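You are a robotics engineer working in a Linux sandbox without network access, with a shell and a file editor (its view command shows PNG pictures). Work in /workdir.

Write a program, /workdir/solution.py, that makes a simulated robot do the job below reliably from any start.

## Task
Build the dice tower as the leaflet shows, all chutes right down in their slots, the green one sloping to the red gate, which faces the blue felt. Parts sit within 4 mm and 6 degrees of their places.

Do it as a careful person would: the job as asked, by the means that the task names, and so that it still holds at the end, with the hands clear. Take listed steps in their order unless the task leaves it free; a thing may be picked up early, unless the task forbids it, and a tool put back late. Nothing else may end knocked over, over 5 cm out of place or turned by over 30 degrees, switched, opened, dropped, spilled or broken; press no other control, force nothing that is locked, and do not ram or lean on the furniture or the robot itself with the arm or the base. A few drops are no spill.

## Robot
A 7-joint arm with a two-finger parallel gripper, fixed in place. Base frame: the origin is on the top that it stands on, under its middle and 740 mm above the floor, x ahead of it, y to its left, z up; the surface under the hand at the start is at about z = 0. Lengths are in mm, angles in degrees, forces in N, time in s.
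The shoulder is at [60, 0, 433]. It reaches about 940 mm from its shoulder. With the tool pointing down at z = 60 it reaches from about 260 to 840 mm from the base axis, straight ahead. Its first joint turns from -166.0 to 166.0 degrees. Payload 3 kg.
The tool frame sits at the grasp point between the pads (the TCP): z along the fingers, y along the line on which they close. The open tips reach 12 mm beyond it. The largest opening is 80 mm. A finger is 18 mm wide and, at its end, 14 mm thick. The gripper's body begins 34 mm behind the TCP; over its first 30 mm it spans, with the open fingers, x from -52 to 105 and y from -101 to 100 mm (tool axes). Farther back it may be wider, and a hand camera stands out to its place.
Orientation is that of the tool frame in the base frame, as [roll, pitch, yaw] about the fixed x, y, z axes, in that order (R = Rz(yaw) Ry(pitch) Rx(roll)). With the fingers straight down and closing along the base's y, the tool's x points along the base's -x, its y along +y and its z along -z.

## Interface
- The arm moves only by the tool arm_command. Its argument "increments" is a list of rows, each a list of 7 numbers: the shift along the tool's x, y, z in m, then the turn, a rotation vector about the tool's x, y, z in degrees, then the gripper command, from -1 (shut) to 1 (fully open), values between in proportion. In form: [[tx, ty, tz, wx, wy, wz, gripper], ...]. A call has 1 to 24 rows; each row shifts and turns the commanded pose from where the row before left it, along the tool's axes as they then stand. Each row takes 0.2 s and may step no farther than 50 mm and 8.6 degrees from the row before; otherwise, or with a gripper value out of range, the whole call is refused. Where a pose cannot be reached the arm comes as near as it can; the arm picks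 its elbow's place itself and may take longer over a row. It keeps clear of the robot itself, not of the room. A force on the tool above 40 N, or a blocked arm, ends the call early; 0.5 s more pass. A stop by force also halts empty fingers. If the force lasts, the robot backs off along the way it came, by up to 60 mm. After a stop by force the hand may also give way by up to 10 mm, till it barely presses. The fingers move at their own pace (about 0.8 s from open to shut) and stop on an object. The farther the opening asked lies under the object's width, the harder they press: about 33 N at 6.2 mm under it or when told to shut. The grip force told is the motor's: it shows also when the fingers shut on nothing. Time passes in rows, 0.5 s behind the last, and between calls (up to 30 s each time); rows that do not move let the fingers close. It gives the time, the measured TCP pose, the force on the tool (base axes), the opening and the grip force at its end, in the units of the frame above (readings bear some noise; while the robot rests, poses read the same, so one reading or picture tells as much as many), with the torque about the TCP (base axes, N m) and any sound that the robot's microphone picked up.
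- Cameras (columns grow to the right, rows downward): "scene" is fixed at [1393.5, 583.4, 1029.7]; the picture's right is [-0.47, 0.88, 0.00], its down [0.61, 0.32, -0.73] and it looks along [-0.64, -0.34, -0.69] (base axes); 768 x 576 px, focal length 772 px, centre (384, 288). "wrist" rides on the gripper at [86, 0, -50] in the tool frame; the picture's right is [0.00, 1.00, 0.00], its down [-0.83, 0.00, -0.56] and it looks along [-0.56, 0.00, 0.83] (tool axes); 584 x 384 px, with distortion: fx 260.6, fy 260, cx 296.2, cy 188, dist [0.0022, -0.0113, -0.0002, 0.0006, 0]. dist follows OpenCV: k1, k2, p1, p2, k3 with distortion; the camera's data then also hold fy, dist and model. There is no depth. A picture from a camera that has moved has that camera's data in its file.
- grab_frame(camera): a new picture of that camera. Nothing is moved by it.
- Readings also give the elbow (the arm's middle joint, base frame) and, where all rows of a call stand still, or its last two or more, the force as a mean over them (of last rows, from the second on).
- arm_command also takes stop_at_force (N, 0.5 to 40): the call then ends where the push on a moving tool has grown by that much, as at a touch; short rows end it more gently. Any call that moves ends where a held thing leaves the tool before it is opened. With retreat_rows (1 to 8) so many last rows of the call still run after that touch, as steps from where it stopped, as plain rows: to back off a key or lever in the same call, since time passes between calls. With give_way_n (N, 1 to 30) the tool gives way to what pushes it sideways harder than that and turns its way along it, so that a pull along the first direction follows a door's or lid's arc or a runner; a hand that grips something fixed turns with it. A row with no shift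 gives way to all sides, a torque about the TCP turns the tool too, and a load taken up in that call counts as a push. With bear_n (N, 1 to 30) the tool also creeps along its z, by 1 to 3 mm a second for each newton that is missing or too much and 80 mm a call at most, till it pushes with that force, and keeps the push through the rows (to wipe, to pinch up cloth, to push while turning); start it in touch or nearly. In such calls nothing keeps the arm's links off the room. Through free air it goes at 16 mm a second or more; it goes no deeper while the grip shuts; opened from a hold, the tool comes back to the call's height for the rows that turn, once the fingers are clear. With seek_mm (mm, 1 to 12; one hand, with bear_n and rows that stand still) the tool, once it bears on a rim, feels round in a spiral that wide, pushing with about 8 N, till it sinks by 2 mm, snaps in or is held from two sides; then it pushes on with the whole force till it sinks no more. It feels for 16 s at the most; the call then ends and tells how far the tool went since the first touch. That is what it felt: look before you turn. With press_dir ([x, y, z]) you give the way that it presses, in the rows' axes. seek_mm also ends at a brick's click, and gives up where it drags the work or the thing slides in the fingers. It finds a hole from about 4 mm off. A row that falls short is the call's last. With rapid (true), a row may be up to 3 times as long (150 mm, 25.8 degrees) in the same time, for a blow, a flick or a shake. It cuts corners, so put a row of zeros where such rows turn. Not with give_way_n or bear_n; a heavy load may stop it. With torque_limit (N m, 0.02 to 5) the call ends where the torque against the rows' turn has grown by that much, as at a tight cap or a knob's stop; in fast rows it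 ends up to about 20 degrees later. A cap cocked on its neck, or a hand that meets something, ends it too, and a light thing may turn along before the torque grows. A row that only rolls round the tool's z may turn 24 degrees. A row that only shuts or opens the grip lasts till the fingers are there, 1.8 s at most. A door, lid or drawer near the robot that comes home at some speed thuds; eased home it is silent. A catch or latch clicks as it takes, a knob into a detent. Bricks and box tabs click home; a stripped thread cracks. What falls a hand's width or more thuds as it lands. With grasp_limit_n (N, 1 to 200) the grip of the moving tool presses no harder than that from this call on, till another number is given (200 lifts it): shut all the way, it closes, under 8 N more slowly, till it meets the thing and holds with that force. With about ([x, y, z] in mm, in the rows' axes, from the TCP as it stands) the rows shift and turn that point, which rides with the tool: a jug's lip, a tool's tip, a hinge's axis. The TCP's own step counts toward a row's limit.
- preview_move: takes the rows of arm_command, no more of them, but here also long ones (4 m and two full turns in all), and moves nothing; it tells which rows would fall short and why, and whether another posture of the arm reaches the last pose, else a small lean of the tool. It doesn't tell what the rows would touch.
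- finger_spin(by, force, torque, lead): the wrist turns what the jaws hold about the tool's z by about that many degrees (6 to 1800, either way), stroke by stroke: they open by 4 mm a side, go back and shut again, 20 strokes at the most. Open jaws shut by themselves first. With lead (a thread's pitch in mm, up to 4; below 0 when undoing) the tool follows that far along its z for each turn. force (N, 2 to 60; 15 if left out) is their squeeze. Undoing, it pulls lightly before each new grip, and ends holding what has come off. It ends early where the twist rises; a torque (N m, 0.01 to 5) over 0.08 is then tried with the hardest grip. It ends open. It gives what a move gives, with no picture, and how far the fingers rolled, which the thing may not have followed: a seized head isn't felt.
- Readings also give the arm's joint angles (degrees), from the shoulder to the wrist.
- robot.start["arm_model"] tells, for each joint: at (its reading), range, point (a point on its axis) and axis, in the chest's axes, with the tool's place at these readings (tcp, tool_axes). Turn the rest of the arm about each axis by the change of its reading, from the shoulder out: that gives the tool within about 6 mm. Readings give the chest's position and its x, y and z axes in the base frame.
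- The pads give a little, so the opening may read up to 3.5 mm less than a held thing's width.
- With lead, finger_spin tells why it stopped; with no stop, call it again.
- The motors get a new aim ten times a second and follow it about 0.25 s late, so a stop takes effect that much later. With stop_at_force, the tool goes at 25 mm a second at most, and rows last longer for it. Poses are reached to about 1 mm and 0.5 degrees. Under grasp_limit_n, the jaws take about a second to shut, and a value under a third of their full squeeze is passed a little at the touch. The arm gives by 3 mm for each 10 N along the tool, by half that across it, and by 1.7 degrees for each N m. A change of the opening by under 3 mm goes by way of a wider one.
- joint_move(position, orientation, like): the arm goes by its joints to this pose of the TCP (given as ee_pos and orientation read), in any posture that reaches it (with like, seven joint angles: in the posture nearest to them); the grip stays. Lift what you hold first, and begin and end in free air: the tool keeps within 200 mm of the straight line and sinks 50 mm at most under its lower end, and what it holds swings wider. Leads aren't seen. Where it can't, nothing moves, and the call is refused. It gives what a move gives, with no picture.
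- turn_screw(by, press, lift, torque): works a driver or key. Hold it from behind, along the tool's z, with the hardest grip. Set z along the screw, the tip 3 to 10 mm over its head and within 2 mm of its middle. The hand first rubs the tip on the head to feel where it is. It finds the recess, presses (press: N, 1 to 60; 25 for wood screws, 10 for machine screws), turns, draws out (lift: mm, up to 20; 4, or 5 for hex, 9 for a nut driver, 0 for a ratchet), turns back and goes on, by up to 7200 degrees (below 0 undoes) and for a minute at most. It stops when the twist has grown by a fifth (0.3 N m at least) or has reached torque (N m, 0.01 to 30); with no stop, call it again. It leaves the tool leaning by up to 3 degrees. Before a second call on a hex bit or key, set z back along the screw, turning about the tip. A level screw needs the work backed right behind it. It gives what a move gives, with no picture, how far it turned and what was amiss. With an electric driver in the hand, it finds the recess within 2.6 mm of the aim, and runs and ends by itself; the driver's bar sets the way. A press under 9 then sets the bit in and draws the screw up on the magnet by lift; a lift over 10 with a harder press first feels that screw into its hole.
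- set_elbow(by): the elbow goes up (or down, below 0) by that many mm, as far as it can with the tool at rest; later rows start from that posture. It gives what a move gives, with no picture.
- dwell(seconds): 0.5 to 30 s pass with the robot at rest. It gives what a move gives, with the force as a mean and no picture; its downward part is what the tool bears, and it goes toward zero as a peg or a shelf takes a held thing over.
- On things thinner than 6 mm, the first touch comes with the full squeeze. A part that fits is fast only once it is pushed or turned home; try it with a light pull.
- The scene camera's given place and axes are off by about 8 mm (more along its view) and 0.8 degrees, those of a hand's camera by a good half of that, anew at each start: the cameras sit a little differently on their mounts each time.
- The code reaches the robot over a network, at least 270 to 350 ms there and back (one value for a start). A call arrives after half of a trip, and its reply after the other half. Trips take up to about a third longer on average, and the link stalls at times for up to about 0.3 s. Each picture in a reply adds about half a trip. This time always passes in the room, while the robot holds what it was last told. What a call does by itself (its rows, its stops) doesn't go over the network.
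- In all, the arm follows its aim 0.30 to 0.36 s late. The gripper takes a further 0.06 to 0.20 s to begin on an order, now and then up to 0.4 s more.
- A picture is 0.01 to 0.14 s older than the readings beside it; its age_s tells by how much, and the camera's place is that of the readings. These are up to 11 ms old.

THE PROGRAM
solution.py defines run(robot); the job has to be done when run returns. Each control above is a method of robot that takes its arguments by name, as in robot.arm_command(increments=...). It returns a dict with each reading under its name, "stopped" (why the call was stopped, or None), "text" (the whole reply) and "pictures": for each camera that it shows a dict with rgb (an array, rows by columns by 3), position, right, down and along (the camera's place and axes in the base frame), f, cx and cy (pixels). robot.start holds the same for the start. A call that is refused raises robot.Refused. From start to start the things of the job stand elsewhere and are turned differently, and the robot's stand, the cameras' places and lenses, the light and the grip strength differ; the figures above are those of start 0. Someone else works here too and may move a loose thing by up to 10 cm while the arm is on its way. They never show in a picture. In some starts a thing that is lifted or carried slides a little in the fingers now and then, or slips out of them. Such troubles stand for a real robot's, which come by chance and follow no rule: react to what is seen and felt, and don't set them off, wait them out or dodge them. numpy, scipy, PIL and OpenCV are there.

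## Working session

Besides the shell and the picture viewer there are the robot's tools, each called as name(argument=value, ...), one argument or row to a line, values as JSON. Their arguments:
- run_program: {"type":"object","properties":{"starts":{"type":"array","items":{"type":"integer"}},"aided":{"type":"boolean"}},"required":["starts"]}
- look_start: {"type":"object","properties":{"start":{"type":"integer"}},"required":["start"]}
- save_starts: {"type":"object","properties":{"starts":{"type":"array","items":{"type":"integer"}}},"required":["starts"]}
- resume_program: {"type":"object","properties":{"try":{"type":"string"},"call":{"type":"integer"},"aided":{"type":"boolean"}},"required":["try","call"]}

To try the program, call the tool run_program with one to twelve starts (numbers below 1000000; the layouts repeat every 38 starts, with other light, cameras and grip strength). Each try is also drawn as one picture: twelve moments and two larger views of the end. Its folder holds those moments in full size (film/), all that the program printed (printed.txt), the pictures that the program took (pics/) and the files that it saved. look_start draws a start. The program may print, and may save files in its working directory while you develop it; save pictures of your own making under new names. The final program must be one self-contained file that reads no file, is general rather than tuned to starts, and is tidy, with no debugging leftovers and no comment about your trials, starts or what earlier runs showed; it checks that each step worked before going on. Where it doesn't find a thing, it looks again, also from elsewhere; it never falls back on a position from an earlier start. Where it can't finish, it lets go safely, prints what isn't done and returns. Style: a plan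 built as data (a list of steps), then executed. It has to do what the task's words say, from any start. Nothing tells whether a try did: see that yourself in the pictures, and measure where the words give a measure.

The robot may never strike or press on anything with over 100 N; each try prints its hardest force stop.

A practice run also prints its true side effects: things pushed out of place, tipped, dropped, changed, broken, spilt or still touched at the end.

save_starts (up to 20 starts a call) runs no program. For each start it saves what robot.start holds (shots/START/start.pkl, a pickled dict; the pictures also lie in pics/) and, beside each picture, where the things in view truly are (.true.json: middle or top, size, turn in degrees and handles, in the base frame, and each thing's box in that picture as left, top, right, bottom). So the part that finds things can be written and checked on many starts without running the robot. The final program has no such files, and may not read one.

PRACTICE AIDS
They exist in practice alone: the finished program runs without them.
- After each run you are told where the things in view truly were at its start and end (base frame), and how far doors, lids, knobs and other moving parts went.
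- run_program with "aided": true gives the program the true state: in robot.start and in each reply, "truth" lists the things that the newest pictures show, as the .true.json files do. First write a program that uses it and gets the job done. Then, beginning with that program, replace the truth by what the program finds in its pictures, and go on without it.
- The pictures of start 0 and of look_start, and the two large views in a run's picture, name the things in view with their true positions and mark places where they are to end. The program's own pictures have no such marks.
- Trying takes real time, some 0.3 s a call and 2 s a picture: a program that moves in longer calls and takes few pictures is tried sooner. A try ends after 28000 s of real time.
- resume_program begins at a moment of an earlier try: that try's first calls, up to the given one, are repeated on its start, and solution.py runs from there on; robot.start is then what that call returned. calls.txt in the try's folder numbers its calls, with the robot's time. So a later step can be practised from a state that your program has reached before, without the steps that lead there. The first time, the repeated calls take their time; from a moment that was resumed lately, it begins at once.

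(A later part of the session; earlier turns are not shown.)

```bash
cd /workdir; cat src/j_*.py src/k_*.py
```

```text
# ---------------------------------------------------------------------------------- building

RIM_GRIPS = [(shift(x, y, 26) @ rz(yaw + turn) @ DOWN, x / 600)
             for x, y, yaw in ((15, 47, 0), (15, -47, 0), (60, 47, 0), (60, -47, 0), (102, 0, 90)) for turn in (0, 180)]
# Moves of the base with their costs; those that leave it within 45 mm and 27 degrees of its place come first.
BASE_MOVES = sorted(((np.hypot(x, y) / 500 + abs(turn) / 300 + 0.15 * (np.hypot(x, y) > 45 or abs(turn) > 27),
                      shift(x, y) @ rz(turn))
                     for x, y, turn in grid(span(60, 7), span(60, 7), (0, 13, -13, 26, -26, 40, -40, 55, -55, 70, -70))),
                    key=lambda option: option[0])


class Builder(Handler):
    """Puts the parts into the tower."""

    # ---- making room

    def reach_of(self, fittings, base):
        """How easily the arm gets to the hardest of some parts' places, with the base at a pose."""
        boxes, least = self.boxes(["base", *self.built, *(fitting.part for fitting in fittings)]), 1.0
        for fitting in fittings:
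            best = 0.0
            for path in self.paths(fitting, fitting.grips[0].pose, base @ TOWER):
                if best < least:
                    best = usable_postures([path[0], path[-1]], boxes, finger_balls(14), 8.0)[1].max(initial=best)
            least = min(least, best)
        return least

    def base_fits(self, target):
        """Whether the base can slide to a pose without touching anything or nearing the table's front edge."""
        base, table = self.things["base"].pose, inv(self.table_frame())
        rim = np.array([apply(between(base, target, share), border(105, 50, 8, 9).tolist() + grid(
            (-105, 105), (-50, 50), 8).tolist()) for share in np.linspace(0, 1, 7)])
        room = box_clearance(np.pad(rim, ((0, 0), (0, 0), (0, 1))), self.boxes(["base", *self.built]) + STAND)
        return room.min() >= min(room[0], 12) and (table @ target)[1, 3] >= min((table @ base)[1, 3] - 5, -40)

    def base_grip(self, target):
        """A grip on the rim of the base's felt tray that can slide it to a pose: the tool's path and first posture."""
        base, best, choice = self.things["base"].pose, -np.inf, None
        for grip, cost in RIM_GRIPS:
            slide = [between(base, target, share) @ grip for share in np.linspace(0, 1, 4)]
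            path = [up(50) @ slide[0], *slide, up(50) @ slide[-1]]
            value, _, q = best_posture([path], self.boxes(["base", *self.built]), self.hand.q, finger_balls(24), 8.0)
            if value - cost > best and rate(q[None], path[:2], self.boxes(["base"]), finger_balls(24))[0] > 0:
                best, choice = value - cost, (grip, q)
        return choice

    def slide_base(self, target, grip, q):
        """Takes the base by its rim and slides it on the table."""
        hand, base = self.hand, self.things["base"]
        self.go(q)
        hand.set_jaws(24)
        if not self.confirm_base(self.picture()):
            self.locate("base")
            raise Trouble("the base has moved")
        self.way_out = [up(50) @ base.pose @ grip]
        hand.move(up(25) @ base.pose @ grip, mm=10)
        if hand.feel(base.pose @ grip, force=8, mm=3):
            raise Trouble("the fingers met something at the base")
        hand.set_jaws(0)
        trace("closed on rim", hand.opening)
        if abs(hand.opening - 5.5) < 2.5:
            hand.feel(*(between(base.pose, target, share) @ grip for share in np.linspace(0, 1, 6)[1:]), force=20, mm=3)
            self.set_pose("base", level(hand.aim @ inv(grip)))
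        hand.set_jaws(24)
        self.way_out = [up(50) @ hand.aim]
        self.leave()
        if not self.measure("base", [self.picture()], (3, 3, 0, 0, 0, 2), 0.5):
            self.locate("base")

    def make_room(self, fittings):
        """Turns and shifts the base, as little as will do, if the arm cannot get at the places of these parts."""
        for _ in range(3):
            base = self.things["base"].pose
            now = self.reach_of(fittings, base)
            trace("reach", now)
            if now > 0.4:
                return
            best, choice = now + 0.1, None
            for cost, move in BASE_MOVES:
                if 0.7 - cost < best:
                    break
                if self.base_fits(base @ move):
                    ease = self.reach_of(fittings, base @ move)
                    grip = self.base_grip(base @ move) if min(ease, 0.7) - cost > best else None
                    if grip:
                        best, choice = min(ease, 0.7) - cost, (base @ move, *grip)
            if choice is None:
                break
            trace("slide base", untwist(inv(base) @ choice[0]), best)
            self.slide_base(*choice)
        if self.reach_of(fittings, self.things["base"].pose) <= 0:
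            raise Trouble("the arm cannot get at the tower")

    # ---- picking

    def view_plate(self, part):
        """Measures a plate where it stands, and which way round; returns the picture if it is there."""
        height = part.shape.middle[2] * 2
        yaw = heading(part.pose[:3, 0])
        picture = self.look(apply(part.pose, (0, 0, height * 0.62)),
                            [yaw + turn for turn in (55, 125, -55, -125, 80, -100, 100, -80)],
                            (42, 52), (190, 230) if height > 100 else (140, 180), part)
        poses = [part.pose @ rz(turn) for turn in (0, 180)[:1 + (part.shape is SIDE_WALL)]]
        pose, quality = best_fit([picture], part, poses, self.known([part.name]), [(4, 3, 0.1, 0.2, 0.1, 1.2)])
        if quality < 0.45:
            return None
        part.pose = pose
        return picture

    def view_crown(self, crown):
        centre = apply(crown.pose, crown.shape.middle)
        picture = self.look(centre, outward(centre, 0, 40, -40, 80, -80, 120, -120, 180), (70, 58, 45), (160, 200, 260), crown)
        return picture if self.measure("crown", [picture], (2.5, 2.5, 0.3, 0, 0, 2), 0.45) else None

    def find(self, part):
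        """Returns a close picture of a part where it waits, or None; looks further round if it has been moved."""
        if part.shape is not CROWN:
            picture = self.view_plate(part)
            if picture is None and part.name in self.racked:
                with contextlib.suppress(Trouble):
                    self.locate(RACKS[part.name][0])
                picture = self.view_plate(part)
            return picture
        picture = self.view_crown(part) if part.pose is not None else None
        for name in ("crown", "wall tray", "base", "chute tray"):
            pose = self.things[name].pose
            if picture is None and pose is not None and self.spot_crown(self.overview(pose[:3, 3]), pose[:3, 3], 300):
                picture = self.view_crown(part)
        return picture

    def pick(self, part, fitting):
        """Takes a part from where it stands ready; if it is not there or cannot be taken, it counts as astray."""
        picture = None
        with contextlib.suppress(OutOfReach):
            picture = self.find(part)
        choice = picture and self.choose_grip(part, fitting.grips, fitting)
        if choice:
            self.take(part, *choice, [picture])
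            return
        self.unrack(part)
        self.astray[part.name] = (self.tower if part.pose is None else part.pose)[:3, 3]
        self.make_room([fitting])
        raise Trouble(f"the {part.name} does not stand ready")

    # ---- placing

    def aim_at(self, part, fitting, seat, picture):
        """Where a picture from the hand shows the seat to be, or None if the tower has moved."""
        self.check_hold(part, picture)
        seen = self.confirm_base(picture)
        place = self.tower @ seat
        offsets = []
        for name in fitting.guides:
            wall = self.things[name]
            seen |= self.measure(name, [picture], (0.4, 0.4, 0.1, 0.8, 0.2, 0.5), 0.55, (0, 0, TAB))
            offsets.append(apply(wall.pose, Z * (seat @ shift(*part.shape.middle))[2, 3]))
            trace("wall", name, untwist(inv(self.tower) @ wall.pose)[[0, 1, 5]], apply(inv(self.tower), offsets[-1]))
        if not seen:
            return None
        if offsets:
            middle = apply(inv(self.tower), np.mean(offsets[:2], 0))
            if len(offsets) > 2:
                middle[0] = apply(inv(self.tower), np.mean(offsets[2:], 0))[0]
            place = self.tower @ shift(*middle[:2]) @ seat
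        return place

    def carry(self, part, fitting):
        """Brings the held part to the mouth of its seat; returns the seat and the hand's error there."""
        hand = self.hand
        for _ in range(3):
            seat = fitting.seats[self.bring(part, fitting)]
            place = self.aim_at(part, fitting, seat, self.picture())
            if place is not None:
                way = [shift(*self.tower[:3, :3] @ offset) @ place @ inv(part.pose) for offset in fitting.approach]
                self.way_out = way[1::-1]
                if hand.feel(way[1], force=5, mm=4):
                    raise Trouble(f"the {part.name} met something on its way")
                if hand.feel(way[2], force=5, mm=2.5):
                    hand.move(shift(*4 * place[:3, 2]) @ hand.aim)
                hand.rest()
                picture = self.picture()
                place = self.aim_at(part, fitting, seat, picture)
                if place is not None:
                    return place, self.hand_error(part, picture)
                self.leave()
            self.locate("base")
        raise Trouble("the base does not stay in its place")

    def press(self, part, fitting, turn, along):
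        """Presses on a plate's top edge, so far from its middle, with the shut fingertips; tells how high it stands."""
        hand = self.hand
        grip = part.pose @ frame(turn, part.shape.middle * 2 + along * X - turn @ fingertip(turn)) @ frame(turn.T)
        over = [grip @ up(height) @ frame(turn) for height in (22, 6, -6, 50)]
        rise = (inv(part.pose) @ over[0])[2, 3] - (inv(part.pose) @ hand.aim)[2, 3]
        hand.move(shift(*rise * part.pose[:3, 2]) @ hand.aim, over[0], mm=6)
        self.way_out = over[3:]
        hand.set_jaws(0)
        if not hand.feel(over[1], force=fitting.force, mm=2.5):
            hand.feel(over[2], force=fitting.force)
        trace("press", along, (inv(grip) @ hand.pose)[2, 3])
        return (inv(grip) @ hand.pose)[2, 3]

    def press_home(self, part, fitting):
        """Presses a plate down till the depth of the touch shows that it is home; if it is cocked, on either end."""
        if abs((inv(part.pose) @ self.hand.aim)[1, 1]) < 0.9:
            paths = [[part.pose @ up(height) @ grip.pose for height in (75, 35)] for grip in fitting.grips]
            _, _, q = best_posture(paths, self.boxes([part.name]), self.hand.q, NO_LOAD)
            if q is not None:
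                self.go(q)
        turn = (inv(part.pose) @ self.hand.aim)[:3, :3]
        height = self.press(part, fitting, turn, 0)
        if height > 3:
            for along in (14, -14, 14, 0):
                height = self.press(part, fitting, turn, along)
        if height < -4:
            self.built.remove(part.name)
            self.astray[part.name], part.pose = part.pose[:3, 3], None
            raise Trouble(f"the {part.name} is gone from its place")
        if height > 3:
            raise Trouble(f"the {part.name} is not home")
        self.leave()
        self.measure(part.name, [self.picture()], (0.5, 0.5, 1, 1, 0.5, 0.5), 0.4)

    def check_crown(self, crown):
        """Sees that the crown sits right down on the walls."""
        self.leave()
        seat = crown.pose
        seen = self.measure(crown.name, [self.picture()], (1, 1, 4, 2, 2, 1), 0.4)
        distance, angle = gap(seat, crown.pose)
        trace("crown", seen, distance, angle)
        if not seen or distance > 4 or angle > 4:
            self.built.remove(crown.name)
            self.astray[crown.name] = seat[:3, 3]
            raise Trouble("the crown does not sit")

    def install(self, name):
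        part, fitting = self.things[name], FITTINGS[name]
        for _ in range(3):
            if name in self.astray:
                self.rescue(part)
        if name in self.astray:
            raise Trouble(f"the {name} cannot be stood up")
        if name not in self.built:
            if not part.held:
                self.pick(part, fitting)
            place, error = self.carry(part, fitting)
            self.feel_in(part, fitting, place, error)
            self.release(part, place, shift(*75 * place[:3, 2]) @ self.hand.aim)
            self.built.append(name)
        if part.shape is CROWN:
            self.check_crown(part)
        else:
            self.press_home(part, fitting)

    # ---- when something has gone wrong

    def recover(self, afresh):
        """Gets the hand into free air and notes a lost part; for a fresh start, a held one is set down."""
        self.hand.rest()
        part = self.in_hand()
        if part and self.hand.opening < 2:
            self.astray[part.name] = apply(self.hand.pose @ part.pose, part.shape.middle)
            part.pose, part.held = None, False
        self.leave()
        if afresh and self.in_hand():
            self.put_down(part, self.berths(part))

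    def stand_down(self):
        """Leaves the hand empty and clear of the work."""
        hand = self.hand
        try:
            self.recover(afresh=True)
        except Trouble:
            if self.in_hand():
                hand.feel(up(-hand.aim[2, 3]) @ hand.aim, force=4, mm=3)
                hand.set_jaws(hand.opening + 20)
        hand.move(up(np.clip(300 - hand.aim[2, 3], 0, 60)) @ hand.aim)


# ------------------------------------------------------------------------------------ the plan

Step = namedtuple("Step", "title action arguments")

ATTEMPTS = 7
CHUTES = [FITTINGS[name] for name in ("green chute", "first yellow chute", "second yellow chute")]

PLAN = [
    Step("find the kit", Builder.survey, ()),
    Step("measure the camera's mount", Builder.calibrate_camera, ()),
    Step("set the base to hand", Builder.make_room, (CHUTES,)),
    Step("stand the first side wall", Builder.install, ("first side wall",)),
    Step("stand the second side wall", Builder.install, ("second side wall",)),
    Step("keep the base to hand", Builder.make_room, (CHUTES,)),
    Step("slide in the green chute", Builder.install, ("green chute",)),
    Step("slide in the middle chute", Builder.install, ("first yellow chute",)),
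    Step("slide in the top chute", Builder.install, ("second yellow chute",)),
    Step("stand the red gate wall", Builder.install, ("red wall",)),
    Step("stand the blue wall", Builder.install, ("blue wall",)),
    Step("put on the crown", Builder.install, ("crown",)),
]


def carry_out(builder, step):
    """Tries a step till it works, a few times at the most; tells whether it did."""
    for attempt in range(ATTEMPTS):
        try:
            if attempt:
                builder.recover(afresh=attempt % 2 == 0)
            step.action(builder, *step.arguments)
            return True
        except Trouble as trouble:
            print(f"Trying to {step.title}: {trouble}.")
    return False


def run(robot):
    builder = Builder(robot)
    for index, step in enumerate(PLAN):
        if not carry_out(builder, step):
            carry_out(builder, Step("stand down", Builder.stand_down, ()))
            print("Not done: " + ", ".join(left.title for left in PLAN[index:]) + ".")
            return
    print("The dice tower is built.")
```

```bash
cd /workdir; cat src/g_*.py src/f_*.py
```

```text
# ------------------------------------------------------------------- knowing the work place

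SHAPES = {"base": BASE, "leaflet": LEAFLET, "chute tray": CHUTE_TRAY, "wall tray": WALL_TRAY, "crown": CROWN,
          "first side wall": SIDE_WALL, "second side wall": SIDE_WALL, "green chute": LONG_CHUTE,
          "first yellow chute": SHORT_CHUTE, "second yellow chute": SHORT_CHUTE,
          "red wall": RED_WALL, "blue wall": BLUE_WALL}
# The tray that a plate comes on, and its slot in that tray's rack.
RACKS = {"first side wall": ("chute tray", -55, -65), "second side wall": ("chute tray", -55, 5),
         "green chute": ("chute tray", 55, 75), "first yellow chute": ("chute tray", 55, 5),
         "second yellow chute": ("chute tray", 55, -65),
         "red wall": ("wall tray", -55, -65), "blue wall": ("wall tray", -55, 5)}
TRAYS = ("chute tray", "wall tray")
RACK_TOPS = (("chute tray", -55, -30), ("chute tray", 55, 40), ("chute tray", 55, -30), ("wall tray", -55, -30))
PAINT = {SIDE_WALL: "sand", LONG_CHUTE: "green", SHORT_CHUTE: "yellow", RED_WALL: "red", BLUE_WALL: "blue", CROWN: "stone"}
FLOOR = grid(span(2000, 81), -205 * 1.2 ** np.arange(14), 0)       # past the table's front edge, in the table's frame
DOWN = ry(180)
RAISED = (-15, 0, 115, 0, 105, 0)          # joints 2 to 7 with the hand high and the elbow over the shoulder
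# Sets of views, each a choice of turns from the outward direction, of elevations and of distances.
WIDE_VIEWS = [((0, 25, -25), (75, 62, 50, 40), (400, 470, 340)), ((90, -90, 60, -60, 120, -120), (60, 50, 40), (400, 470, 340))]
CLOSE_VIEWS = [((0, 25, -25), (85, 72, 55, 40), (200, 250, 310)), ((80, 110, 50), (55, 65, 42), (200, 250, 310)),
               ((-80, -110, -50), (55, 65, 42), (200, 250, 310))]


def up(mm):
    return shift(0, 0, mm)


def viewpoint(target, azimuth, elevation, distance):
    """The tool pose from which the wrist camera looks at a point."""
    return shift(*target) @ rz(azimuth) @ ry(90 + elevation) @ rz(90) @ up(-distance) @ inv(MOUNT)


def outward(point, *turns):
    """Compass directions, counted from the one that leads from the shoulder to a point."""
    return [heading(point - SHOULDER) + turn for turn in turns]


def lying(shape):
    """The ways in which a part can lie on the table, with its top toward x."""
    return [ry(90) @ rz(turn) for turn in ((90, -90, 0, 180) if shape is CROWN else (90, -90))]


def stances_of(shape):
    """All the ways in which a part is likely to come to rest."""
    return lying(shape) + [np.eye(4), DOWN] * (shape is CROWN)


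def covering_balls(shape, pose):
    radius = max(10.0, shape.half.min())
    axes = [middle + span(max(half - radius / 2, 0), int(np.ceil(half / radius)))
            if half > radius else middle for middle, half in zip(shape.middle, shape.half)]
    centres = apply(pose, grid(*axes))
    return np.c_[centres, np.full(len(centres), radius)]


class Room:
    """Keeps track of where the things are, looks at them, and moves the arm between them."""

    def __init__(self, robot):
        self.hand = Hand(robot)
        self.things = {name: Thing(name, shape) for name, shape in SHAPES.items()}
        self.correction = {"wrist": np.eye(4), "scene": np.eye(4)}
        self.white = {}
        self.margin = 25.0
        self.limits = []
        self.racked = set(RACKS)
        self.built = []

    # ---- what is where

    @property
    def tower(self):
        return self.things["base"].pose @ TOWER

    def known(self, without=()):
        return [thing for thing in self.things.values() if thing.pose is not None and thing.name not in without]

    def table_frame(self):
        """From the kit's row on the table: x leads from tray to tray, y toward the leaflet (a mirrored frame will do)."""
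        first, second, leaflet = (self.things[name].pose[:3, 3] for name in (*TRAYS, "leaflet"))
        along = unit(second - first)
        back = unit(leaflet - first - along * ((leaflet - first) @ along))
        return frame(np.array([along, back, Z]).T, first)

    def fence(self):
        """Boxes behind the leaflet and past both trays: the arm stays over the table, for walls may stand there."""
        table = self.table_frame()
        leaflet, tray = (apply(inv(table), self.things[name].pose[:3, 3]) for name in ("leaflet", TRAYS[1]))
        return [(table @ shift(x, y), np.full(3, 2000.0))
                for x, y in ((0, leaflet[1] + 2230), (-2400, 0), (tray[0] + 2400, 0))]

    def boxes(self, without=()):
        out = list(self.limits)
        for thing in self.known(without):
            if thing.shape is LEAFLET:
                out.append((thing.pose @ BOARD @ shift(0, 60, 153), np.array([210, 60, 154]) + self.margin + 3))
            elif thing.name in TRAYS:
                out.append((thing.pose @ up(6), np.array([125, 130, 7]) + self.margin))
                out.append((thing.pose @ shift(-55, -30, 13), np.array([35, 50, 13]) + self.margin))
            elif not thing.held:
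                out.append(thing.box(self.margin))
        return out

    def in_hand(self):
        return next((thing for thing in self.known() if thing.held), None)

    def load(self):
        part = self.in_hand()
        return np.r_[finger_balls(self.hand.opening), covering_balls(part.shape, part.pose) if part else NO_LOAD]

    def set_pose(self, name, pose):
        """Notes a thing's new place, and that of all that stands in it."""
        thing = self.things[name]
        for part, (tray, x, y) in RACKS.items():
            if tray == name and part in self.racked:
                self.things[part].pose = pose @ shift(x, y, TRAY_FLOOR)
        if name == "base":
            for part in self.built:
                self.things[part].pose = pose @ inv(thing.pose) @ self.things[part].pose
        thing.pose = pose

    def solid(self, points, without):
        """Which of some points lie in the table or in a thing on it."""
        return np.any([points[:, 2] <= 0] + [thing.shape.contains(apply(inv(thing.pose), points))
                                             for thing in self.known(without)], 0)

    def is_clear(self, points, without):
        return not self.solid(points, [without]).any()

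    def ground(self, point):
        """The height of the table under a point, or of the tray, rack or base that stands there."""
        heights = np.array([TRAY_FLOOR, 13.3, 20, 26, 27.5])
        return heights[self.solid(point * [1, 1, 0] + np.outer(heights - 0.2, Z), [*RACKS, "crown"])].max(initial=0)

    # ---- moving and looking

    def carrying_risk(self, points):
        """Grows where it is unwise to carry things: toward the table's front edge, and high up."""
        return 7 * ramp(-apply(inv(self.table_frame()), points)[..., 1], -20, 150) ** 2 + 8 * ramp(points[..., 2], 280, 600)

    def go(self, q):
        for margin in (30.0, 15.0, 4.0):
            way = route(self.hand.q, q, self.boxes(), self.load(), margin, self.in_hand() and self.carrying_risk)
            if way:
                for posture in way:
                    self.hand.hop(posture)
                self.hand.rest()
                return
        raise OutOfReach("no free way for the arm")

    def picture(self, camera="wrist", data=None):
        data = data or self.hand.order("grab_frame", camera=camera)["pictures"][camera]
        return Picture(data, self.correction[camera], self.hand.q, self.hand.opening, camera == "wrist",
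                       self.white.get(camera))

    def look(self, target, azimuths, elevations, distances, thing=None):
        """Takes a wrist picture of a point from the handiest of the given views; earlier ones are preferred."""
        boxes, load, best, posture = self.boxes(), self.load(), -np.inf, None
        views = [(0.01 * i + 0.06 * j + 0.12 * k, viewpoint(target, azimuth, elevation, distance))
                 for (i, azimuth), (j, elevation), (k, distance)
                 in itertools.product(enumerate(azimuths), enumerate(elevations), enumerate(distances))]
        for cost, pose in sorted(views, key=lambda view: view[0]):
            if worth(1.0) - cost < best:
                break
            cost += max(0, 1 - room_at([pose], boxes, load) / 22)
            value, _, q = best_posture([[pose]], boxes, self.hand.q, load, step=7.0)
            if thing is not None and value - cost > best:
                cost += 1.5 * self.hidden_share(thing, (pose @ MOUNT)[:3, 3])
            if value - cost > best:
                best, posture = value - cost, q
        if posture is None:
            raise OutOfReach("no place to look from")
        self.go(posture)
        return self.picture()

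    def hidden_share(self, thing, eye):
        points = apply(thing.pose, thing.shape.points[::7])
        hidden = np.zeros(len(points), bool)
        for other in self.known([thing.name]):
            if not other.held:
                hidden |= other.shape.hides(apply(inv(other.pose), eye), apply(inv(other.pose), points))
        return hidden.mean()

    def measure(self, name, pictures, doubt, enough, pivot=(0, 0, 0)):
        """Refines a thing's place by its edges, if they are found well enough; tells whether they were."""
        thing = self.things[name]
        found = Thing(name, thing.shape, thing.pose, thing.held)
        result = fit(pictures, found, self.known([name]), doubt, pivot)
        if result.quality >= enough:
            self.set_pose(name, found.pose)
        return result.quality >= enough

    def confirm_base(self, picture):
        """Tells whether a picture shows the base near its place; a small change counts only in part."""
        before = self.things["base"].pose
        if not self.measure("base", [picture], (1.5, 1.5, 0, 0, 0, 0.7), 0.45, TOWER[:3, 3]):
            return False
        distance, angle = gap(before @ TOWER, self.tower)
        if distance < 2.3 and angle < 1.5:
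            self.set_pose("base", before)
            self.measure("base", [picture], (0.15, 0.15, 0, 0, 0, 0.12), 0.0, TOWER[:3, 3])
        return True

    # ---- finding the kit

    def mask_leaflet(self, pictures):
        """Keeps the leaflet's drawings from being taken for the parts that they show."""
        pose = self.things["leaflet"].pose
        for picture in pictures if pose is not None else ():
            picture.block(apply(pose, on_board(span(210, 9), span(153, 7) + 153)))

    def survey(self):
        """Finds the large things in the scene camera's pictures, with the arm raised out of their way."""
        hand, start = self.hand, self.hand.robot.start["pictures"]["scene"]
        pictures = [self.picture("scene", start)]
        self.white["scene"] = pictures[0].white
        eye, along = pictures[0].pose[:3, 3], pictures[0].pose[:3, 2]
        middle = eye - along * eye[2] / along[2]
        area = middle + grid(span(480, 17), span(480, 17), (0, 160))

        def in_view(q):
            view = Picture(start, np.eye(4), q, 80, False, self.white["scene"])
            return view.free[view.index(view.project(area))].mean()

        hand.move(up(max(0, 440 - hand.aim[2, 3])) @ hand.aim)
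        wanted = ["leaflet", "base", *TRAYS]
        raised = sorted((np.r_[azimuth, RAISED] for azimuth in outward(middle, 0, 30, -30)), key=in_view, reverse=True)
        for q, enough in zip(raised, (0.75, 0.7, 0.58)):
            hand.hop(q)
            hand.rest()
            pictures.append(self.picture("scene"))
            for name in list(wanted):
                pose, quality = SIGNS[name].spot(pictures, middle, 700)
                trace("spot", name, quality)
                if quality > enough:
                    self.set_pose(name, pose)
                    wanted.remove(name)
                self.mask_leaflet(pictures)
            if not wanted:
                self.limits = self.fence()
                return
        raise Trouble("cannot find the " + " and the ".join(wanted))

    def overview(self, point, turns=(0, 45, -45, 90, -90)):
        picture = self.look(point, outward(point, *turns), (75, 62, 50), (400, 470, 340))
        self.white.setdefault("wrist", picture.white)
        return picture

    def locate(self, name):
        """Finds a thing near its last known place from above, and measures it roughly."""
        thing = self.things[name]
        centre = apply(thing.pose, thing.shape.middle)
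        pictures = []
        for turns in ((0, 45, -45, 90, -90), (70, 110, 140), (-70, -110, -140)):
            pictures.append(self.overview(centre, turns))
            if name != "leaflet":
                self.mask_leaflet(pictures[-1:])
            pose, quality = SIGNS[name].spot(pictures, centre, 200, step=7.0)
            trace("spot", name, quality)
            if quality > 0.55:
                found = Thing(name, thing.shape, pose)
                if fit(pictures, found, [], (5, 5, 0, 0, 0, 2.5)).quality > 0.45 or quality > 0.72:
                    self.set_pose(name, found.pose)
                    return pictures
        raise Trouble(f"cannot find the {name}")

    def spot_crown(self, picture, around, radius):
        self.mask_leaflet([picture])
        pose, quality = SIGNS["crown"].spot([picture], around, radius, (TRAY_FLOOR, 0), step=7.0)
        trace("spot crown", quality)
        if quality < 0.8:
            return False
        pose, _ = SIGNS["crown"].spot([picture], pose[:3, 3], 50, (self.ground(pose[:3, 3]),), step=4.0)
        self.things["crown"].pose = pose
        return self.measure("crown", [picture], (3, 3, 0, 0, 0, 3), 0.3)

    def calibrate_camera(self):
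        """Measures the wrist camera's mount on the base, then finds all things again with that camera."""
        base = self.things["base"]
        self.correction["wrist"][:] = np.eye(4)
        overviews = self.locate("base")
        target = apply(base.pose, (-25, 0, 28))
        pictures = [self.look(target, outward(target, *turns), elevations, (165, 200, 240))
                    for turns, elevations in (((0, 20, -20), (85, 75)), ((80, 100, 60), (60, 70)),
                                              ((-80, -100, -60), (60, 70)), ((0, 25, -25), (42, 50)))]
        quality = calibrate(pictures, base, self.correction["wrist"])
        trace("calibrate", quality, untwist(self.correction["wrist"]))
        if min(quality) < 0.35:
            raise Trouble("the pictures of the base do not agree")
        self.locate("leaflet")
        overviews = self.locate("wall tray") + overviews + self.locate("chute tray")
        any(self.spot_crown(picture, self.things["wall tray"].pose[:3, 3], 420) for picture in overviews)
        self.margin, self.limits = 2.0, self.fence()


    # ---- finding a part that has gone astray

    def views_of(self, point, views):
        """Takes such of some views of a point as the arm can reach."""
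        pictures = []
        for turns, elevations, distances in views:
            with contextlib.suppress(OutOfReach):
                pictures.append(self.look(point, outward(point, *turns), elevations, distances))
        return pictures

    def seek_in(self, part, pictures, around, radius, enough):
        """The rough pose in which two or more pictures show a part's colour and outline, or None."""
        if len(pictures) < 2:
            return None
        twins = [other.box(6) for other in self.known([part.name]) if other.shape is part.shape]
        alike = [apply(pose, grid(*(span(size, 5) for size in half))) for pose, half in twins]
        if part.shape is BLUE_WALL:
            alike.append(apply(self.things["base"].pose, np.c_[FELT, np.full(4, TRAY_FLOOR)]))
        if part.shape is CROWN:
            alike.append(apply(self.table_frame(), FLOOR))
        searched = [copy.copy(picture) for picture in pictures]
        for picture in searched:
            picture.free = picture.free.copy()
            for points in alike:
                picture.block(points)
        self.mask_leaflet(searched)
        pose, quality = silhouette(part.shape, PAINT[part.shape]).seek(searched, around, radius,
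                                                                      lying(part.shape) + [np.eye(4), DOWN])
        trace("seek", part.name, quality, pose is not None and apply(pose, part.shape.middle))
        return pose if quality > enough else None

    def inspect(self, part, point):
        """Measures from close by how a part lies near a point; returns the pictures, or None if it is not there.

        Its edges are tried both where its colour shows and, if it has a known pose, where it was left.
        """
        middle, pictures = part.shape.middle, self.views_of(point, CLOSE_VIEWS)
        poses, enough, part.pose = [part.pose] * (part.pose is not None), 0.6, None
        rough = self.seek_in(part, pictures, point, 90, 0.72)
        if rough is not None:
            poses += [rough @ shift(*middle) @ turn @ shift(*-middle) for turn in (rx(0), rx(180), ry(180), rz(180))]
            enough = 0.52 if part.shape is CROWN else 0.6
        if not poses or len(pictures) < 2:
            return None
        pose, quality = best_fit(pictures, part, poses, self.known(), ([4] * 6, [2] * 6, [1] * 6), middle)
        trace("inspect", quality, apply(pose, middle), pose[2, :3])
        if quality < enough:
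            return None
        part.pose = pose
        return pictures

    def seek(self, part, last_seen):
        """Finds a part wherever and however it lies: round the place where it was last seen, then all over the table."""
        pictures = None if part.pose is None else self.inspect(part, apply(part.pose, part.shape.middle))
        for place in [last_seen] + [self.things[name].pose[:3, 3] for name in ("base", *TRAYS, "leaflet")]:
            if not pictures:
                rough = self.seek_in(part, self.views_of(place * [1, 1, 0], WIDE_VIEWS), place, 320, 0.6)
                pictures = None if rough is None else self.inspect(part, apply(rough, part.shape.middle))
        if not pictures:
            raise Trouble(f"cannot find the {part.name}")
        for tray in TRAYS:
            self.measure(tray, pictures, (2.5, 2.5, 0, 0, 0, 0.8), 0.6)
        return pictures

# --------------------------------------------------------------------------- robot controls


class Trouble(Exception):
    """A step did not work out."""


class Refusal(Trouble):
    """The robot would not carry out an order."""


class OutOfReach(Trouble):
    """There is no posture for what was asked."""


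class Catch(Trouble):
    """A part does not slide into its slot."""


class Hand:
    """The robot's controls in terms of tool poses; keeps the commanded pose and the last readings."""

    def __init__(self, robot):
        self.robot = robot
        self.jaws = 1.0
        self.note(robot.start)
        self.aim = self.pose

    def note(self, reply):
        self.pose = frame(Rotation.from_euler("xyz", reply["orientation"], degrees=True).as_matrix(), reply["ee_pos"])
        self.q = np.array(reply["joint angles"], float)
        self.opening = reply["grip_width"]
        self.stopped = reply.get("stopped")
        if self.stopped:
            self.aim = self.pose
        return self.stopped

    def order(self, control, **arguments):
        try:
            return getattr(self.robot, control)(**arguments)
        except self.robot.Refused as refusal:
            raise Refusal(f"{control} was refused ({refusal})")

    def follow(self, poses, **options):
        for first in range(0, len(poses), 24):
            batch = [self.aim] + poses[first:first + 24]
            steps = [untwist(inv(a) @ b) for a, b in zip(batch, batch[1:])]
            rows = [[*(step[:3] / 1000).tolist(), *step[3:].tolist(), self.jaws] for step in steps]
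            reply = self.order("arm_command", increments=rows, **options)
            self.aim = batch[-1]
            if self.note(reply):
                if "row's line" in self.stopped:
                    self.aim = min(subdivide(batch, 0.2, 1)[::-1], key=lambda pose: gap(pose, self.pose)[0])
                break
        return self.stopped

    def move(self, *path, mm=20.0, degrees=6.0):
        """Follows straight lines through poses in free air, and comes to rest."""
        if self.follow(subdivide([self.aim, *path], mm, degrees) + [path[-1]]):
            raise Trouble(f"the arm was stopped ({self.stopped})")
        if gap(self.pose, self.aim)[0] > 6:
            self.aim = self.pose
            raise Trouble("the arm fell short")

    def feel(self, *path, force, mm=1.2):
        """Follows straight lines slowly till the tool touches something; tells whether it did."""
        stopped = self.follow(subdivide([self.aim, *path], mm, 1.5) + [path[-1]], stop_at_force=force)
        if stopped and "force" not in stopped:
            raise Trouble(f"the arm was stopped ({stopped})")
        return bool(stopped)

    def wipe(self, offset, force):
        """Shifts the tool sideways while it bears down on what is under it."""
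        self.follow(subdivide([self.aim, shift(*offset) @ self.aim], 4, 1), bear_n=force, press_dir=(-self.aim[2, :3]).tolist())
        self.aim = self.pose

    def settle(self, within=0.5):
        """Takes out what the joints' friction leaves of the tool's error."""
        goal = self.aim
        for _ in range(2):
            error = (goal - self.pose)[:3, 3]
            if np.linalg.norm(error) > within:
                self.move(shift(*0.8 * error) @ self.aim)

    def rest(self, seconds=0.5):
        self.note(self.order("dwell", seconds=seconds))

    def set_jaws(self, opening, **options):
        self.jaws = float(np.clip(opening / 40 - 1, -1, 1))
        if self.follow([self.aim] * 4, **options):
            self.follow([self.aim] * 4)

    def shut_gently(self):
        """Lets the fingers meet a thing slowly before they squeeze it."""
        for force in (7, 200):
            self.set_jaws(0, grasp_limit_n=force)

    def hop(self, q, halvings=3):
        """Goes straight by the joints to a posture; a leg that the robot refuses is gone in halves, at last by rows."""
        for leg in short_legs(self.q, q):
            pose = tool_pose(leg)
            angles = Rotation.from_matrix(pose[:3, :3]).as_euler("xyz", degrees=True)
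            try:
                reply = self.order("joint_move", position=pose[:3, 3].tolist(), orientation=angles.tolist(),
                                   like=leg.tolist())
            except Refusal:
                trace("NOTE hop refused", halvings)
                if halvings:
                    for half in ((self.q + leg) / 2, leg):
                        self.hop(half, halvings - 1)
                else:
                    self.move(pose)
                continue
            self.aim = pose
            if self.note(reply):
                raise Trouble(f"the arm was stopped ({self.stopped})")
```

```bash
cd /workdir; cat ed.py final.py dev.py; cat src/c_*.py; ls runs | tail -30
```

```text
def sub(f,a,b):
    import glob; f=glob.glob(f'/workdir/src/{f}_*.py')[0]
    s=open(f).read(); assert s.count(a)==1,(f,a,s.count(a)); open(f,'w').write(s.replace(a,b))
def btw(f,a,b,new):
    import glob; f=glob.glob(f'/workdir/src/{f}_*.py')[0]
    s=open(f).read(); assert s.count(a)==1,(f,a,s.count(a)); i=s.index(a); j=s.index(b,i) if b else len(s); open(f,'w').write(s[:i]+new+s[j:])
"""final.py: builds the clean solution.py"""
import glob,re,ast
src=''.join(open(f).read() for f in sorted(glob.glob('/workdir/src/[a-z]_*.py')))
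src=''.join(l for l in src.splitlines(True) if not re.match(r'\s*trace\(.*\)\s*$',l))
assert 'trace' not in src
src=re.sub(r'\n{4,}','\n\n\n',src)
src=re.sub(r'\n\n\n(    )',r'\n\n\1',src)
tree=ast.parse(src)
names=[n.id for n in ast.walk(tree) if isinstance(n,ast.Name) and isinstance(n.ctx,ast.Load)]+[n.attr for n in ast.walk(tree) if isinstance(n,ast.Attribute)]
for n in ast.walk(tree):
    if isinstance(n,(ast.FunctionDef,ast.ClassDef)) and n.name not in names and not n.name.startswith('__') and n.name!='run': print('unused def',n.name)
    if isinstance(n,ast.Name) and isinstance(n.ctx,ast.Store) and n.id not in names and n.id!='_': print('unused name',n.id,n.lineno)
    if isinstance(n,ast.FunctionDef):
        loads={m.id for m in ast.walk(n) if isinstance(m,ast.Name) and isinstance(m.ctx,ast.Load)}
        for m in ast.walk(n):
            if isinstance(m,ast.Name) and isinstance(m.ctx,ast.Store) and m.id not in loads and m.id!='_': print('unused local',n.name,m.id,m.lineno)
        for a in n.args.args:
            if a.arg not in loads and a.arg!='self': print('unused arg',n.name,a.arg)
open('/workdir/solution.py','w').write(src)
print(len(src.splitlines()),'lines; longest',max(map(len,src.splitlines())))
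"""dev.py [last step] [run folder, step to resume]"""
import sys,glob,base64,pickle,os
src=''.join(open(f).read() for f in sorted(glob.glob('/workdir/src/[a-z]_*.py')))
open('/workdir/k.py','w').write(src+'\ndef trace(*a): pass\n')
last=int(sys.argv[1]) if len(sys.argv)>1 else 99
tail=open('/workdir/dev_tail.py').read()+f'\n_LAST={last}\n'
if len(sys.argv)>3:
    d=glob.glob(f'/workdir/runs/{sys.argv[2]}*')[0]; raw=open(f'{d}/ck{sys.argv[3]}.pkl','rb').read()
    if len(sys.argv)>4:
        import re
        ck=pickle.loads(raw); x=pickle.load(open(f'{d}/p{int(sys.argv[4]):03d}.pkl','rb'))
        ck['calls']=int(re.search(r'\[(\d+)\] pic %s '%sys.argv[4],open(d+'/trace.txt').read())[1]); ck['pics']=int(sys.argv[4]); ck['aim']=x['pose']; ck['jaws']=-1. if x['opening']<13 else x['opening']/40-1
        for n,(pose,held) in x['things'].items():
            if held: ck['d'].setdefault('slots',{})[n]=ck['things'][n]['pose']; ck['d']['racked'].discard(n)
            ck['things'][n].update(pose=pose,held=held)
        if 'CALL' in os.environ: ck['calls']=int(os.environ['CALL']); ck['aim']=None
        raw=pickle.dumps(ck)
    tail+=f'_RESUME=pickle.loads(base64.b64decode({base64.b64encode(raw)!r}))\n'
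    if int(d.split('/')[-1][:3])<=15 and int(sys.argv[3])>=5: tail+='_OFF=1\n'
    print('resume',d,'call',pickle.loads(raw)['calls'])
else: tail+='_RESUME=None\n'
tail+=f'_PATCH={os.environ.get("PATCH","")!r}\n'
tail+=f'_DROP={os.environ.get("DROP",0)}\n'
open('/workdir/solution.py','w').write(src+tail)
compile(src+tail,'s','exec')
# ------------------------------------------------------------------------- motion planning

TABLE = (shift(0, 0, -500), np.array([3000.0, 3000, 500]))
STAND = [(shift(-30, 50, 50), np.array([175.0, 175, 50])), (shift(-160, 175, 800), np.array([45.0, 45, 800]))]
COLUMN = (shift(45, 0, 250), np.array([85.0, 75, 250]))
NO_LOAD = np.zeros((0, 4))


def finger_balls(opening):
    """Balls that cover the fingers; the first two are their tips."""
    return np.array([[0, side * (opening / 2 + out), z, radius]
                     for out, z, radius in ((7, 2, 10), (14, -14, 11), (18, -28, 11)) for side in (-1, 1)], float)


def hand_clearance(tool, boxes, load):
    """Least room between the surroundings and the hand with its load, for tool rotations and positions."""
    return box_clearance(place_balls(tool, np.r_[BALLS.tool, load]), boxes + [TABLE, COLUMN] + STAND)


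def arm_clearance(links, boxes, load):
    """Least room between the arm's links and the surroundings, each other, the hand and its load."""
    shoulder, upper, elbow, fore, wrist = map(place_balls, links[:-1], BALLS)
    arm = np.hstack([upper, elbow, fore])
    return np.min([box_clearance(arm, boxes + [TABLE] + STAND), box_clearance(wrist, boxes + [TABLE, COLUMN] + STAND),
                   ball_clearance(place_balls(links.tool, np.r_[BALLS.tool, load]), arm[:, :-2]) + 15,
                   ball_clearance(fore, shoulder), links.elbow[1][:, 2] - 330], 0)


def clearance(q, boxes, load):
    links = chain(q)
    return np.minimum(arm_clearance(links, boxes, load), hand_clearance(links.tool, boxes, load))


def room_at(poses, boxes, load):
    poses = np.array(poses)
    return hand_clearance((poses[:, :3, :3], poses[:, :3, 3]), boxes, load).min()


def subdivide(path, mm, degrees):
    """The poses along a path at steps no larger than those given, without the first."""
    out = []
    for a, b in zip(path, path[1:]):
        distance, angle = gap(a, b)
        count = max(1, int(np.ceil(max(distance / mm, angle / degrees))))
        out += [between(a, b, (i + 1) / count) for i in range(count)]
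    return out


def rate(q, path, boxes, load):
    """How comfortably postures (n, 7) at a path's start get along it: 1 is easy, below 0 is not at all."""
    poses = [path[0]] + subdivide(path, 35, 10)
    ease = np.full(len(q), min(1.0, room_at(poses, boxes, load) / 6))
    for pose in poses:
        live = ease > 0
        if not live.any():
            break
        q = q.copy()
        moved, arrived = track(q[live], pose)
        arrived &= np.abs(moved - q[live]).max(1) < 30
        q[live] = moved
        here = np.minimum((joint_room(moved) - 1) / 18, (arm_clearance(chain(moved), boxes, load) - 10) / 20)
        ease[live] = np.minimum(ease[live], np.where(arrived, here, -1))
    return ease


def worth(ease):
    """Ease counts for much where it is scarce, and for little where there is enough."""
    return np.minimum(ease, 0.5) + 0.15 * ease


def usable_postures(path, boxes, load, step=4.0):
    """The postures in which a path can be begun, with the ease of each and a cost for how twisted it is."""
    q = postures(path[0], step)
    q = q[np.abs(q[:, 4]) < 125]
    ease = rate(q, path, boxes, load)
    q, ease = q[ease > 0], ease[ease > 0]
    return q, ease, (q[:, 2] ** 2 + q[:, 4] ** 2) / 300 ** 2


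def best_posture(paths, boxes, near, load, step=4.0):
    """Of some paths, the handiest one from a given posture: its worth, its index and the posture to begin it in."""
    options = [(-np.inf, None, None)]
    for index, path in enumerate(paths):
        q, ease, strain = usable_postures(path, boxes, load, step)
        options += zip(worth(ease) - strain - np.linalg.norm(q - near, axis=1) / 900, itertools.repeat(index), q)
    return max(options, key=lambda option: option[0])


def stopovers(start, goal, count):
    """Postures that may serve on the way between two others: above either, and scattered in between."""
    rng = np.random.default_rng(count)
    ends = []
    for q in (start, goal):
        pose = tool_pose(q)
        inward = unit((SHOULDER - pose[:3, 3]) * [1, 1, 0]) * np.clip((np.hypot(*pose[:2, 3]) - 500) / 300, -0.5, 1)
        lifted = np.array([[q, q]])
        for height in (40, 90, 150, 220):
            moved, arrived = track(lifted[-1], frame(np.eye(3), height * np.array([Z, Z + inward])) @ pose)
            lifted = np.r_[lifted, [np.where(arrived[:, None], moved, lifted[-1])]]
        ends.append(lifted[1:].reshape(-1, 7))
    a, b = (rng.choice(end, count) for end in ends)
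    share = rng.uniform(0, 1, (count, 1))
    blend = a + (b - a) * share
    scattered = blend + rng.normal(0, 1, (count, 7)) * np.linspace(0, count / 4, count)[:, None]
    on_line = chain(a).tool[1] * (1 - share) + chain(b).tool[1] * share
    near_line, _ = track(blend, frame(chain(blend).tool[0], on_line + rng.normal(0, (70, 70, 30), (count, 3))))
    return np.concatenate([*ends, scattered, near_line])


def route(start, goal, boxes, load, margin, risk=None):
    """Postures that lead from one posture to another by straight joint paths, or None.

    The tool's way is kept short; it counts for more where a function of its position gives a risk.
    """
    for count in (0, 60, 140)[bool(risk):]:
        nodes = stopovers(start, goal, count) if count else np.zeros((0, 7))
        nodes = np.r_[[start, goal], nodes[joint_room(nodes) > 3]]
        room = clearance(nodes, boxes, load)
        keep = (room > np.minimum(margin, room[:2].min() + 5)) | (np.arange(len(nodes)) < 2)
        nodes, allowed = nodes[keep], np.minimum(margin, room[keep] - 3)
        at = chain(nodes).tool[1]
        midway = chain(((nodes[:, None] + nodes) / 2).reshape(-1, 7)).tool[1].reshape(len(nodes), -1, 3)
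        length = np.linalg.norm(midway - at, axis=2) * (1 + (risk(midway) + risk(at)) / 2 if risk else 1)
        cost = 0.5 + np.linalg.norm(nodes[:, None] - nodes, axis=2) / 150 + (length + length.T) / 200
        share, growth, checked = np.linspace(0, 1, 40), np.linspace(0, margin / 0.3, 40), set()
        for _ in range(400):
            total, before = dijkstra(cost, indices=1, return_predecessors=True)
            if np.isinf(total[0]):
                break
            way = [0]
            while way[-1] != 1:
                way.append(before[way[-1]])
            for i, j in set(zip(way, way[1:])) - checked:
                need = np.minimum(margin, np.minimum(allowed[i] + growth, allowed[j] + growth[::-1]))
                if (clearance(nodes[i] + (nodes[j] - nodes[i]) * share[:, None], boxes, load) < need).any():
                    cost[i, j] = cost[j, i] = np.inf
                    break
                checked.add((i, j))
            else:
                return list(nodes[way[1:]])
    return None


def short_legs(start, goal):
    """Splits a straight joint path till the tool stays close to a straight line on each piece."""
    share = np.linspace(0, 1, 15)[:, None]
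    at = chain(start + (goal - start) * share).tool[1]
    bow = np.linalg.norm(at - at[0] - (at[-1] - at[0]) * share, axis=1).max()
    if bow < 130 and at[:, 2].min() > min(at[0, 2], at[-1, 2]) - 25:
        return [goal]
    middle = (start + goal) / 2
    return short_legs(start, middle) + short_legs(middle, goal)


036_start322
036_start323
037_start319
038_start319
039_start319
040_start319
041_start324
041_start325
041_start326
041_start327
041_start328
041_start329
041_start330
041_start331
041_start332
041_start333
041_start334
041_start335
042_start144
042_start145
042_start146
042_start147
042_start148
042_start149
042_start150
042_start151
042_start152
042_start153
042_start154
042_start155
```

```bash
cd /workdir; cat runs/042_start144/printed.txt | tail -30; grep -n "drag\|seek\|inspect" runs/042_start144/trace.txt | head -60; tail -25 runs/042_start144/trace.txt; cat t_st.py
```

```text
Trying to stand the first side wall: test drop.
Trying to stand the first side wall: the first side wall cannot be stood up.
Trying to stand the first side wall: cannot find the first side wall.
Trying to stand the first side wall: cannot find the first side wall.
Trying to stand the first side wall: cannot find the first side wall.
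Trying to stand the first side wall: cannot find the first side wall.
Trying to stand the first side wall: the arm fell short.
Trying to stand down: the arm fell short.
Trying to stand down: the arm fell short.
Trying to stand down: the arm fell short.
Trying to stand down: the arm fell short.
Trying to stand down: the arm fell short.
Trying to stand down: the arm fell short.
Trying to stand down: the arm fell short.
Not done: stand the first side wall, stand the second side wall, keep the base to hand, slide in the green chute, slide in the middle chute, slide in the top chute, stand the red gate wall, stand the blue wall, put on the crown.
83:[68] seek first side wall 0.96 [812.79 416.47  31.71]
91:[78] seek first side wall 0.96 [814.8  418.69  26.92]
104:[78] inspect 0.84 [814.24 416.98  25.47] [-0.14  0.97  0.19]
107:[78] drag [814.24 416.98  25.47] [-51.96  30.     0.  ] 38 0.60 0.60
118:[96] seek first side wall 0.97 [767.43 447.05  20.51]
134:[96] inspect 0.79 [767.73 445.85  18.33] [-0.09  0.98  0.17]
137:[96] drag [767.73 445.85  18.33] [-10.   0.   0.] 38 0 0.56
147:[112] seek first side wall 0.98 [757.97 447.03  20.91]
163:[112] inspect 0.79 [758.09 446.31  18.1 ] [-0.09  0.98  0.17]
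166:[112] drag [758.09 446.31  18.1 ] [-106.07  106.07  -15.75] 38 0 0.33
167:[112] drag [758.09 446.31  18.1 ] [-106.07  106.07  -15.75] 20 0.60 0.79
180:[130] seek first side wall 0.62 [519.63 702.07  49.79]
184:[130] inspect 0.12 [657.3  550.23   6.4 ] [-0.    1.   -0.03]
189:[136] seek first side wall 0.67 [455.45 743.62  80.31]
196:[145] seek first side wall 0.63 [475.86 616.01  53.74]
201:[151] seek first side wall 0.65 [728.26 655.3   49.45]
208:[160] seek first side wall 0.63 [1128.5    54.99   86.52]
214:[167] seek first side wall 0.66 [100.83 396.48  99.  ]
221:[176] seek first side wall 0.60 [131.15 474.29  32.  ]
226:[182] seek first side wall 0.65 [ 777.1  -289.82   32.92]
238:[194] seek first side wall 0.62 [701.01 302.03  18.06]
245:[203] seek first side wall 0.60 [705.81 268.12  18.5 ]
250:[209] seek first side wall 0.63 [703.71 273.79  16.47]
257:[218] seek first side wall 0.61 [706.23 269.55  11.23]
262:[224] seek first side wall 0.65 [1189.04   62.52   62.98]
267:[230] seek first side wall 0.66 [467.39 546.42  58.21]
274:[239] seek first side wall 0.60 [473.62 625.18  84.72]
279:[245] seek first side wall 0.67 [ 773.66 -268.7    64.72]
291:[257] seek first side wall 0.63 [701.15 306.76  16.91]
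298:[266] seek first side wall 0.61 [706.46 269.28  10.9 ]
303:[272] seek first side wall 0.63 [703.09 273.33  19.25]
310:[281] seek first side wall 0.61 [706.23 269.61  12.52]
315:[287] seek first side wall 0.63 [705.94 270.08   9.01]
322:[296] seek first side wall 0.60 [705.89 269.05  12.63]
327:[302] seek first side wall 0.63 [213.   433.89  96.25]
336:[313] seek first side wall 0.59 [177.37 428.23   8.83]
342:[320] seek first side wall 0.67 [ 727.13 -235.68  100.64]
349:[328] seek first side wall 0.64 [ 904.33 -295.29   22.01]
358:[336] seek first side wall 0.64 [717.34 755.77  61.87]
363:[342] seek first side wall 0.61 [695.58 355.72  17.64]
373:[354] seek first side wall 0.60 [707.41 259.68   9.03]
378:[360] seek first side wall 0.62 [706.16 271.56  17.24]
385:[369] seek first side wall 0.61 [705.38 268.36  19.54]
390:[375] seek first side wall 0.62 [448.03 485.03  70.22]
397:[384] seek first side wall 0.59 [490.73 621.5   73.16]
402:[390] seek first side wall 0.71 [178.57 118.01  67.96]
411:[401] seek first side wall 0.62 [262.7   60.31  86.59]
419:[408] seek first side wall 0.62 [450.19 737.85  84.83]
426:[417] seek first side wall 0.64 [559.92 601.9   33.7 ]
431:[423] seek first side wall 0.64 [706.41 268.79  14.14]
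438:[432] seek first side wall 0.60 [705.87 269.66  14.16]
443:[438] seek first side wall 0.63 [476.18 652.7   80.21]
450:[447] seek first side wall 0.58 [547.07 797.69  42.78]
455:[453] seek first side wall 0.62 [135.38  86.93  43.4 ]
[456] REFUSED joint_move it found no way there; nothing moved [-35.8  34.5  82.9 159.3 109.7 -15.8  68.4] [-42.16  28.64  73.37 170.86 119.06 -18.94 113.  ]
[456] NOTE hop refused 3
[457]   hop [-38.4  30.7  77.6 164.8 115.8 -16.6  89.3] [227.1 140.8 155.2] 0.10 852.90
[457] REFUSED joint_move it found no way there; nothing moved [-38.4  30.7  77.6 164.8 115.8 -16.6  89.3] [-42.16  28.64  73.37 170.86 119.06 -18.94 113.  ]
[457] NOTE hop refused 2
[458]   hop [-38.7  28.2  73.6 166.8 121.9 -16.7  96.1] [207.8 103.1 150.8] 0.10 854.60
[458] REFUSED joint_move it found no way there; nothing moved [-38.7  28.2  73.6 166.8 121.9 -16.7  96.1] [-42.16  28.64  73.37 170.86 119.06 -18.94 113.  ]
[458] NOTE hop refused 1
[459]   hop [-39.1  27.5  71.3 167.6 124.9 -17.2  99.1] [196.7  85.1 149.8] 0.10 856.10
[459] REFUSED joint_move it found no way there; nothing moved [-39.1  27.5  71.3 167.6 124.9 -17.2  99.1] [-42.16  28.64  73.37 170.86 119.06 -18.94 113.  ]
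[459] NOTE hop refused 0
[460] TROUBLE Trouble('the arm fell short')
[460] NOTE recover True
[462] NOTE recover False
[463] NOTE recover True
[465] NOTE recover True
[466] NOTE recover True
[468] NOTE recover False
[469] NOTE recover True
[471] NOTE recover True
[472] NOTE recover True
[474] NOTE recover False
[475] NOTE recover True
[477] NOTE recover True
[478] NOTE recover True
"""offline rescue from a recorded state: run:step:pic"""
from rsim import *
import glob
def load(spec):
    run,step,pic=spec.split(':'); d=glob.glob(f'/workdir/runs/{run}*')[0]; n=int(re.findall(r'start(\d+)',d)[0])%38
    ck=pickle.load(open(f'{d}/ck{step}.pkl','rb')); x=pickle.load(open(f'{d}/p{int(pic)+1:03d}.pkl','rb'))
    R_=Fake2(n); R_.q=x['q']; R_.start=dict(R_.start); R_.thick=5; R_.infeel=False; R_.walls=[]
    B=Sim2(R_); R_.B=B; B.hand.note(R_.reply()); B.hand.aim=B.hand.pose
    B.__dict__.update(ck['d']); name=PLAN[int(step)].arguments[0]
    if name in B.racked: B.slots[name]=ck['things'][name]['pose']; B.racked.discard(name)
    for m,(pose,held) in x['things'].items(): B.things[m].pose=pose
    return B,name,B.things[name].pose
if __name__=='__main__':
  for spec in sys.argv[1:]:
    B,name,pose=load(spec); attempt(spec,B,name,pose)
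```

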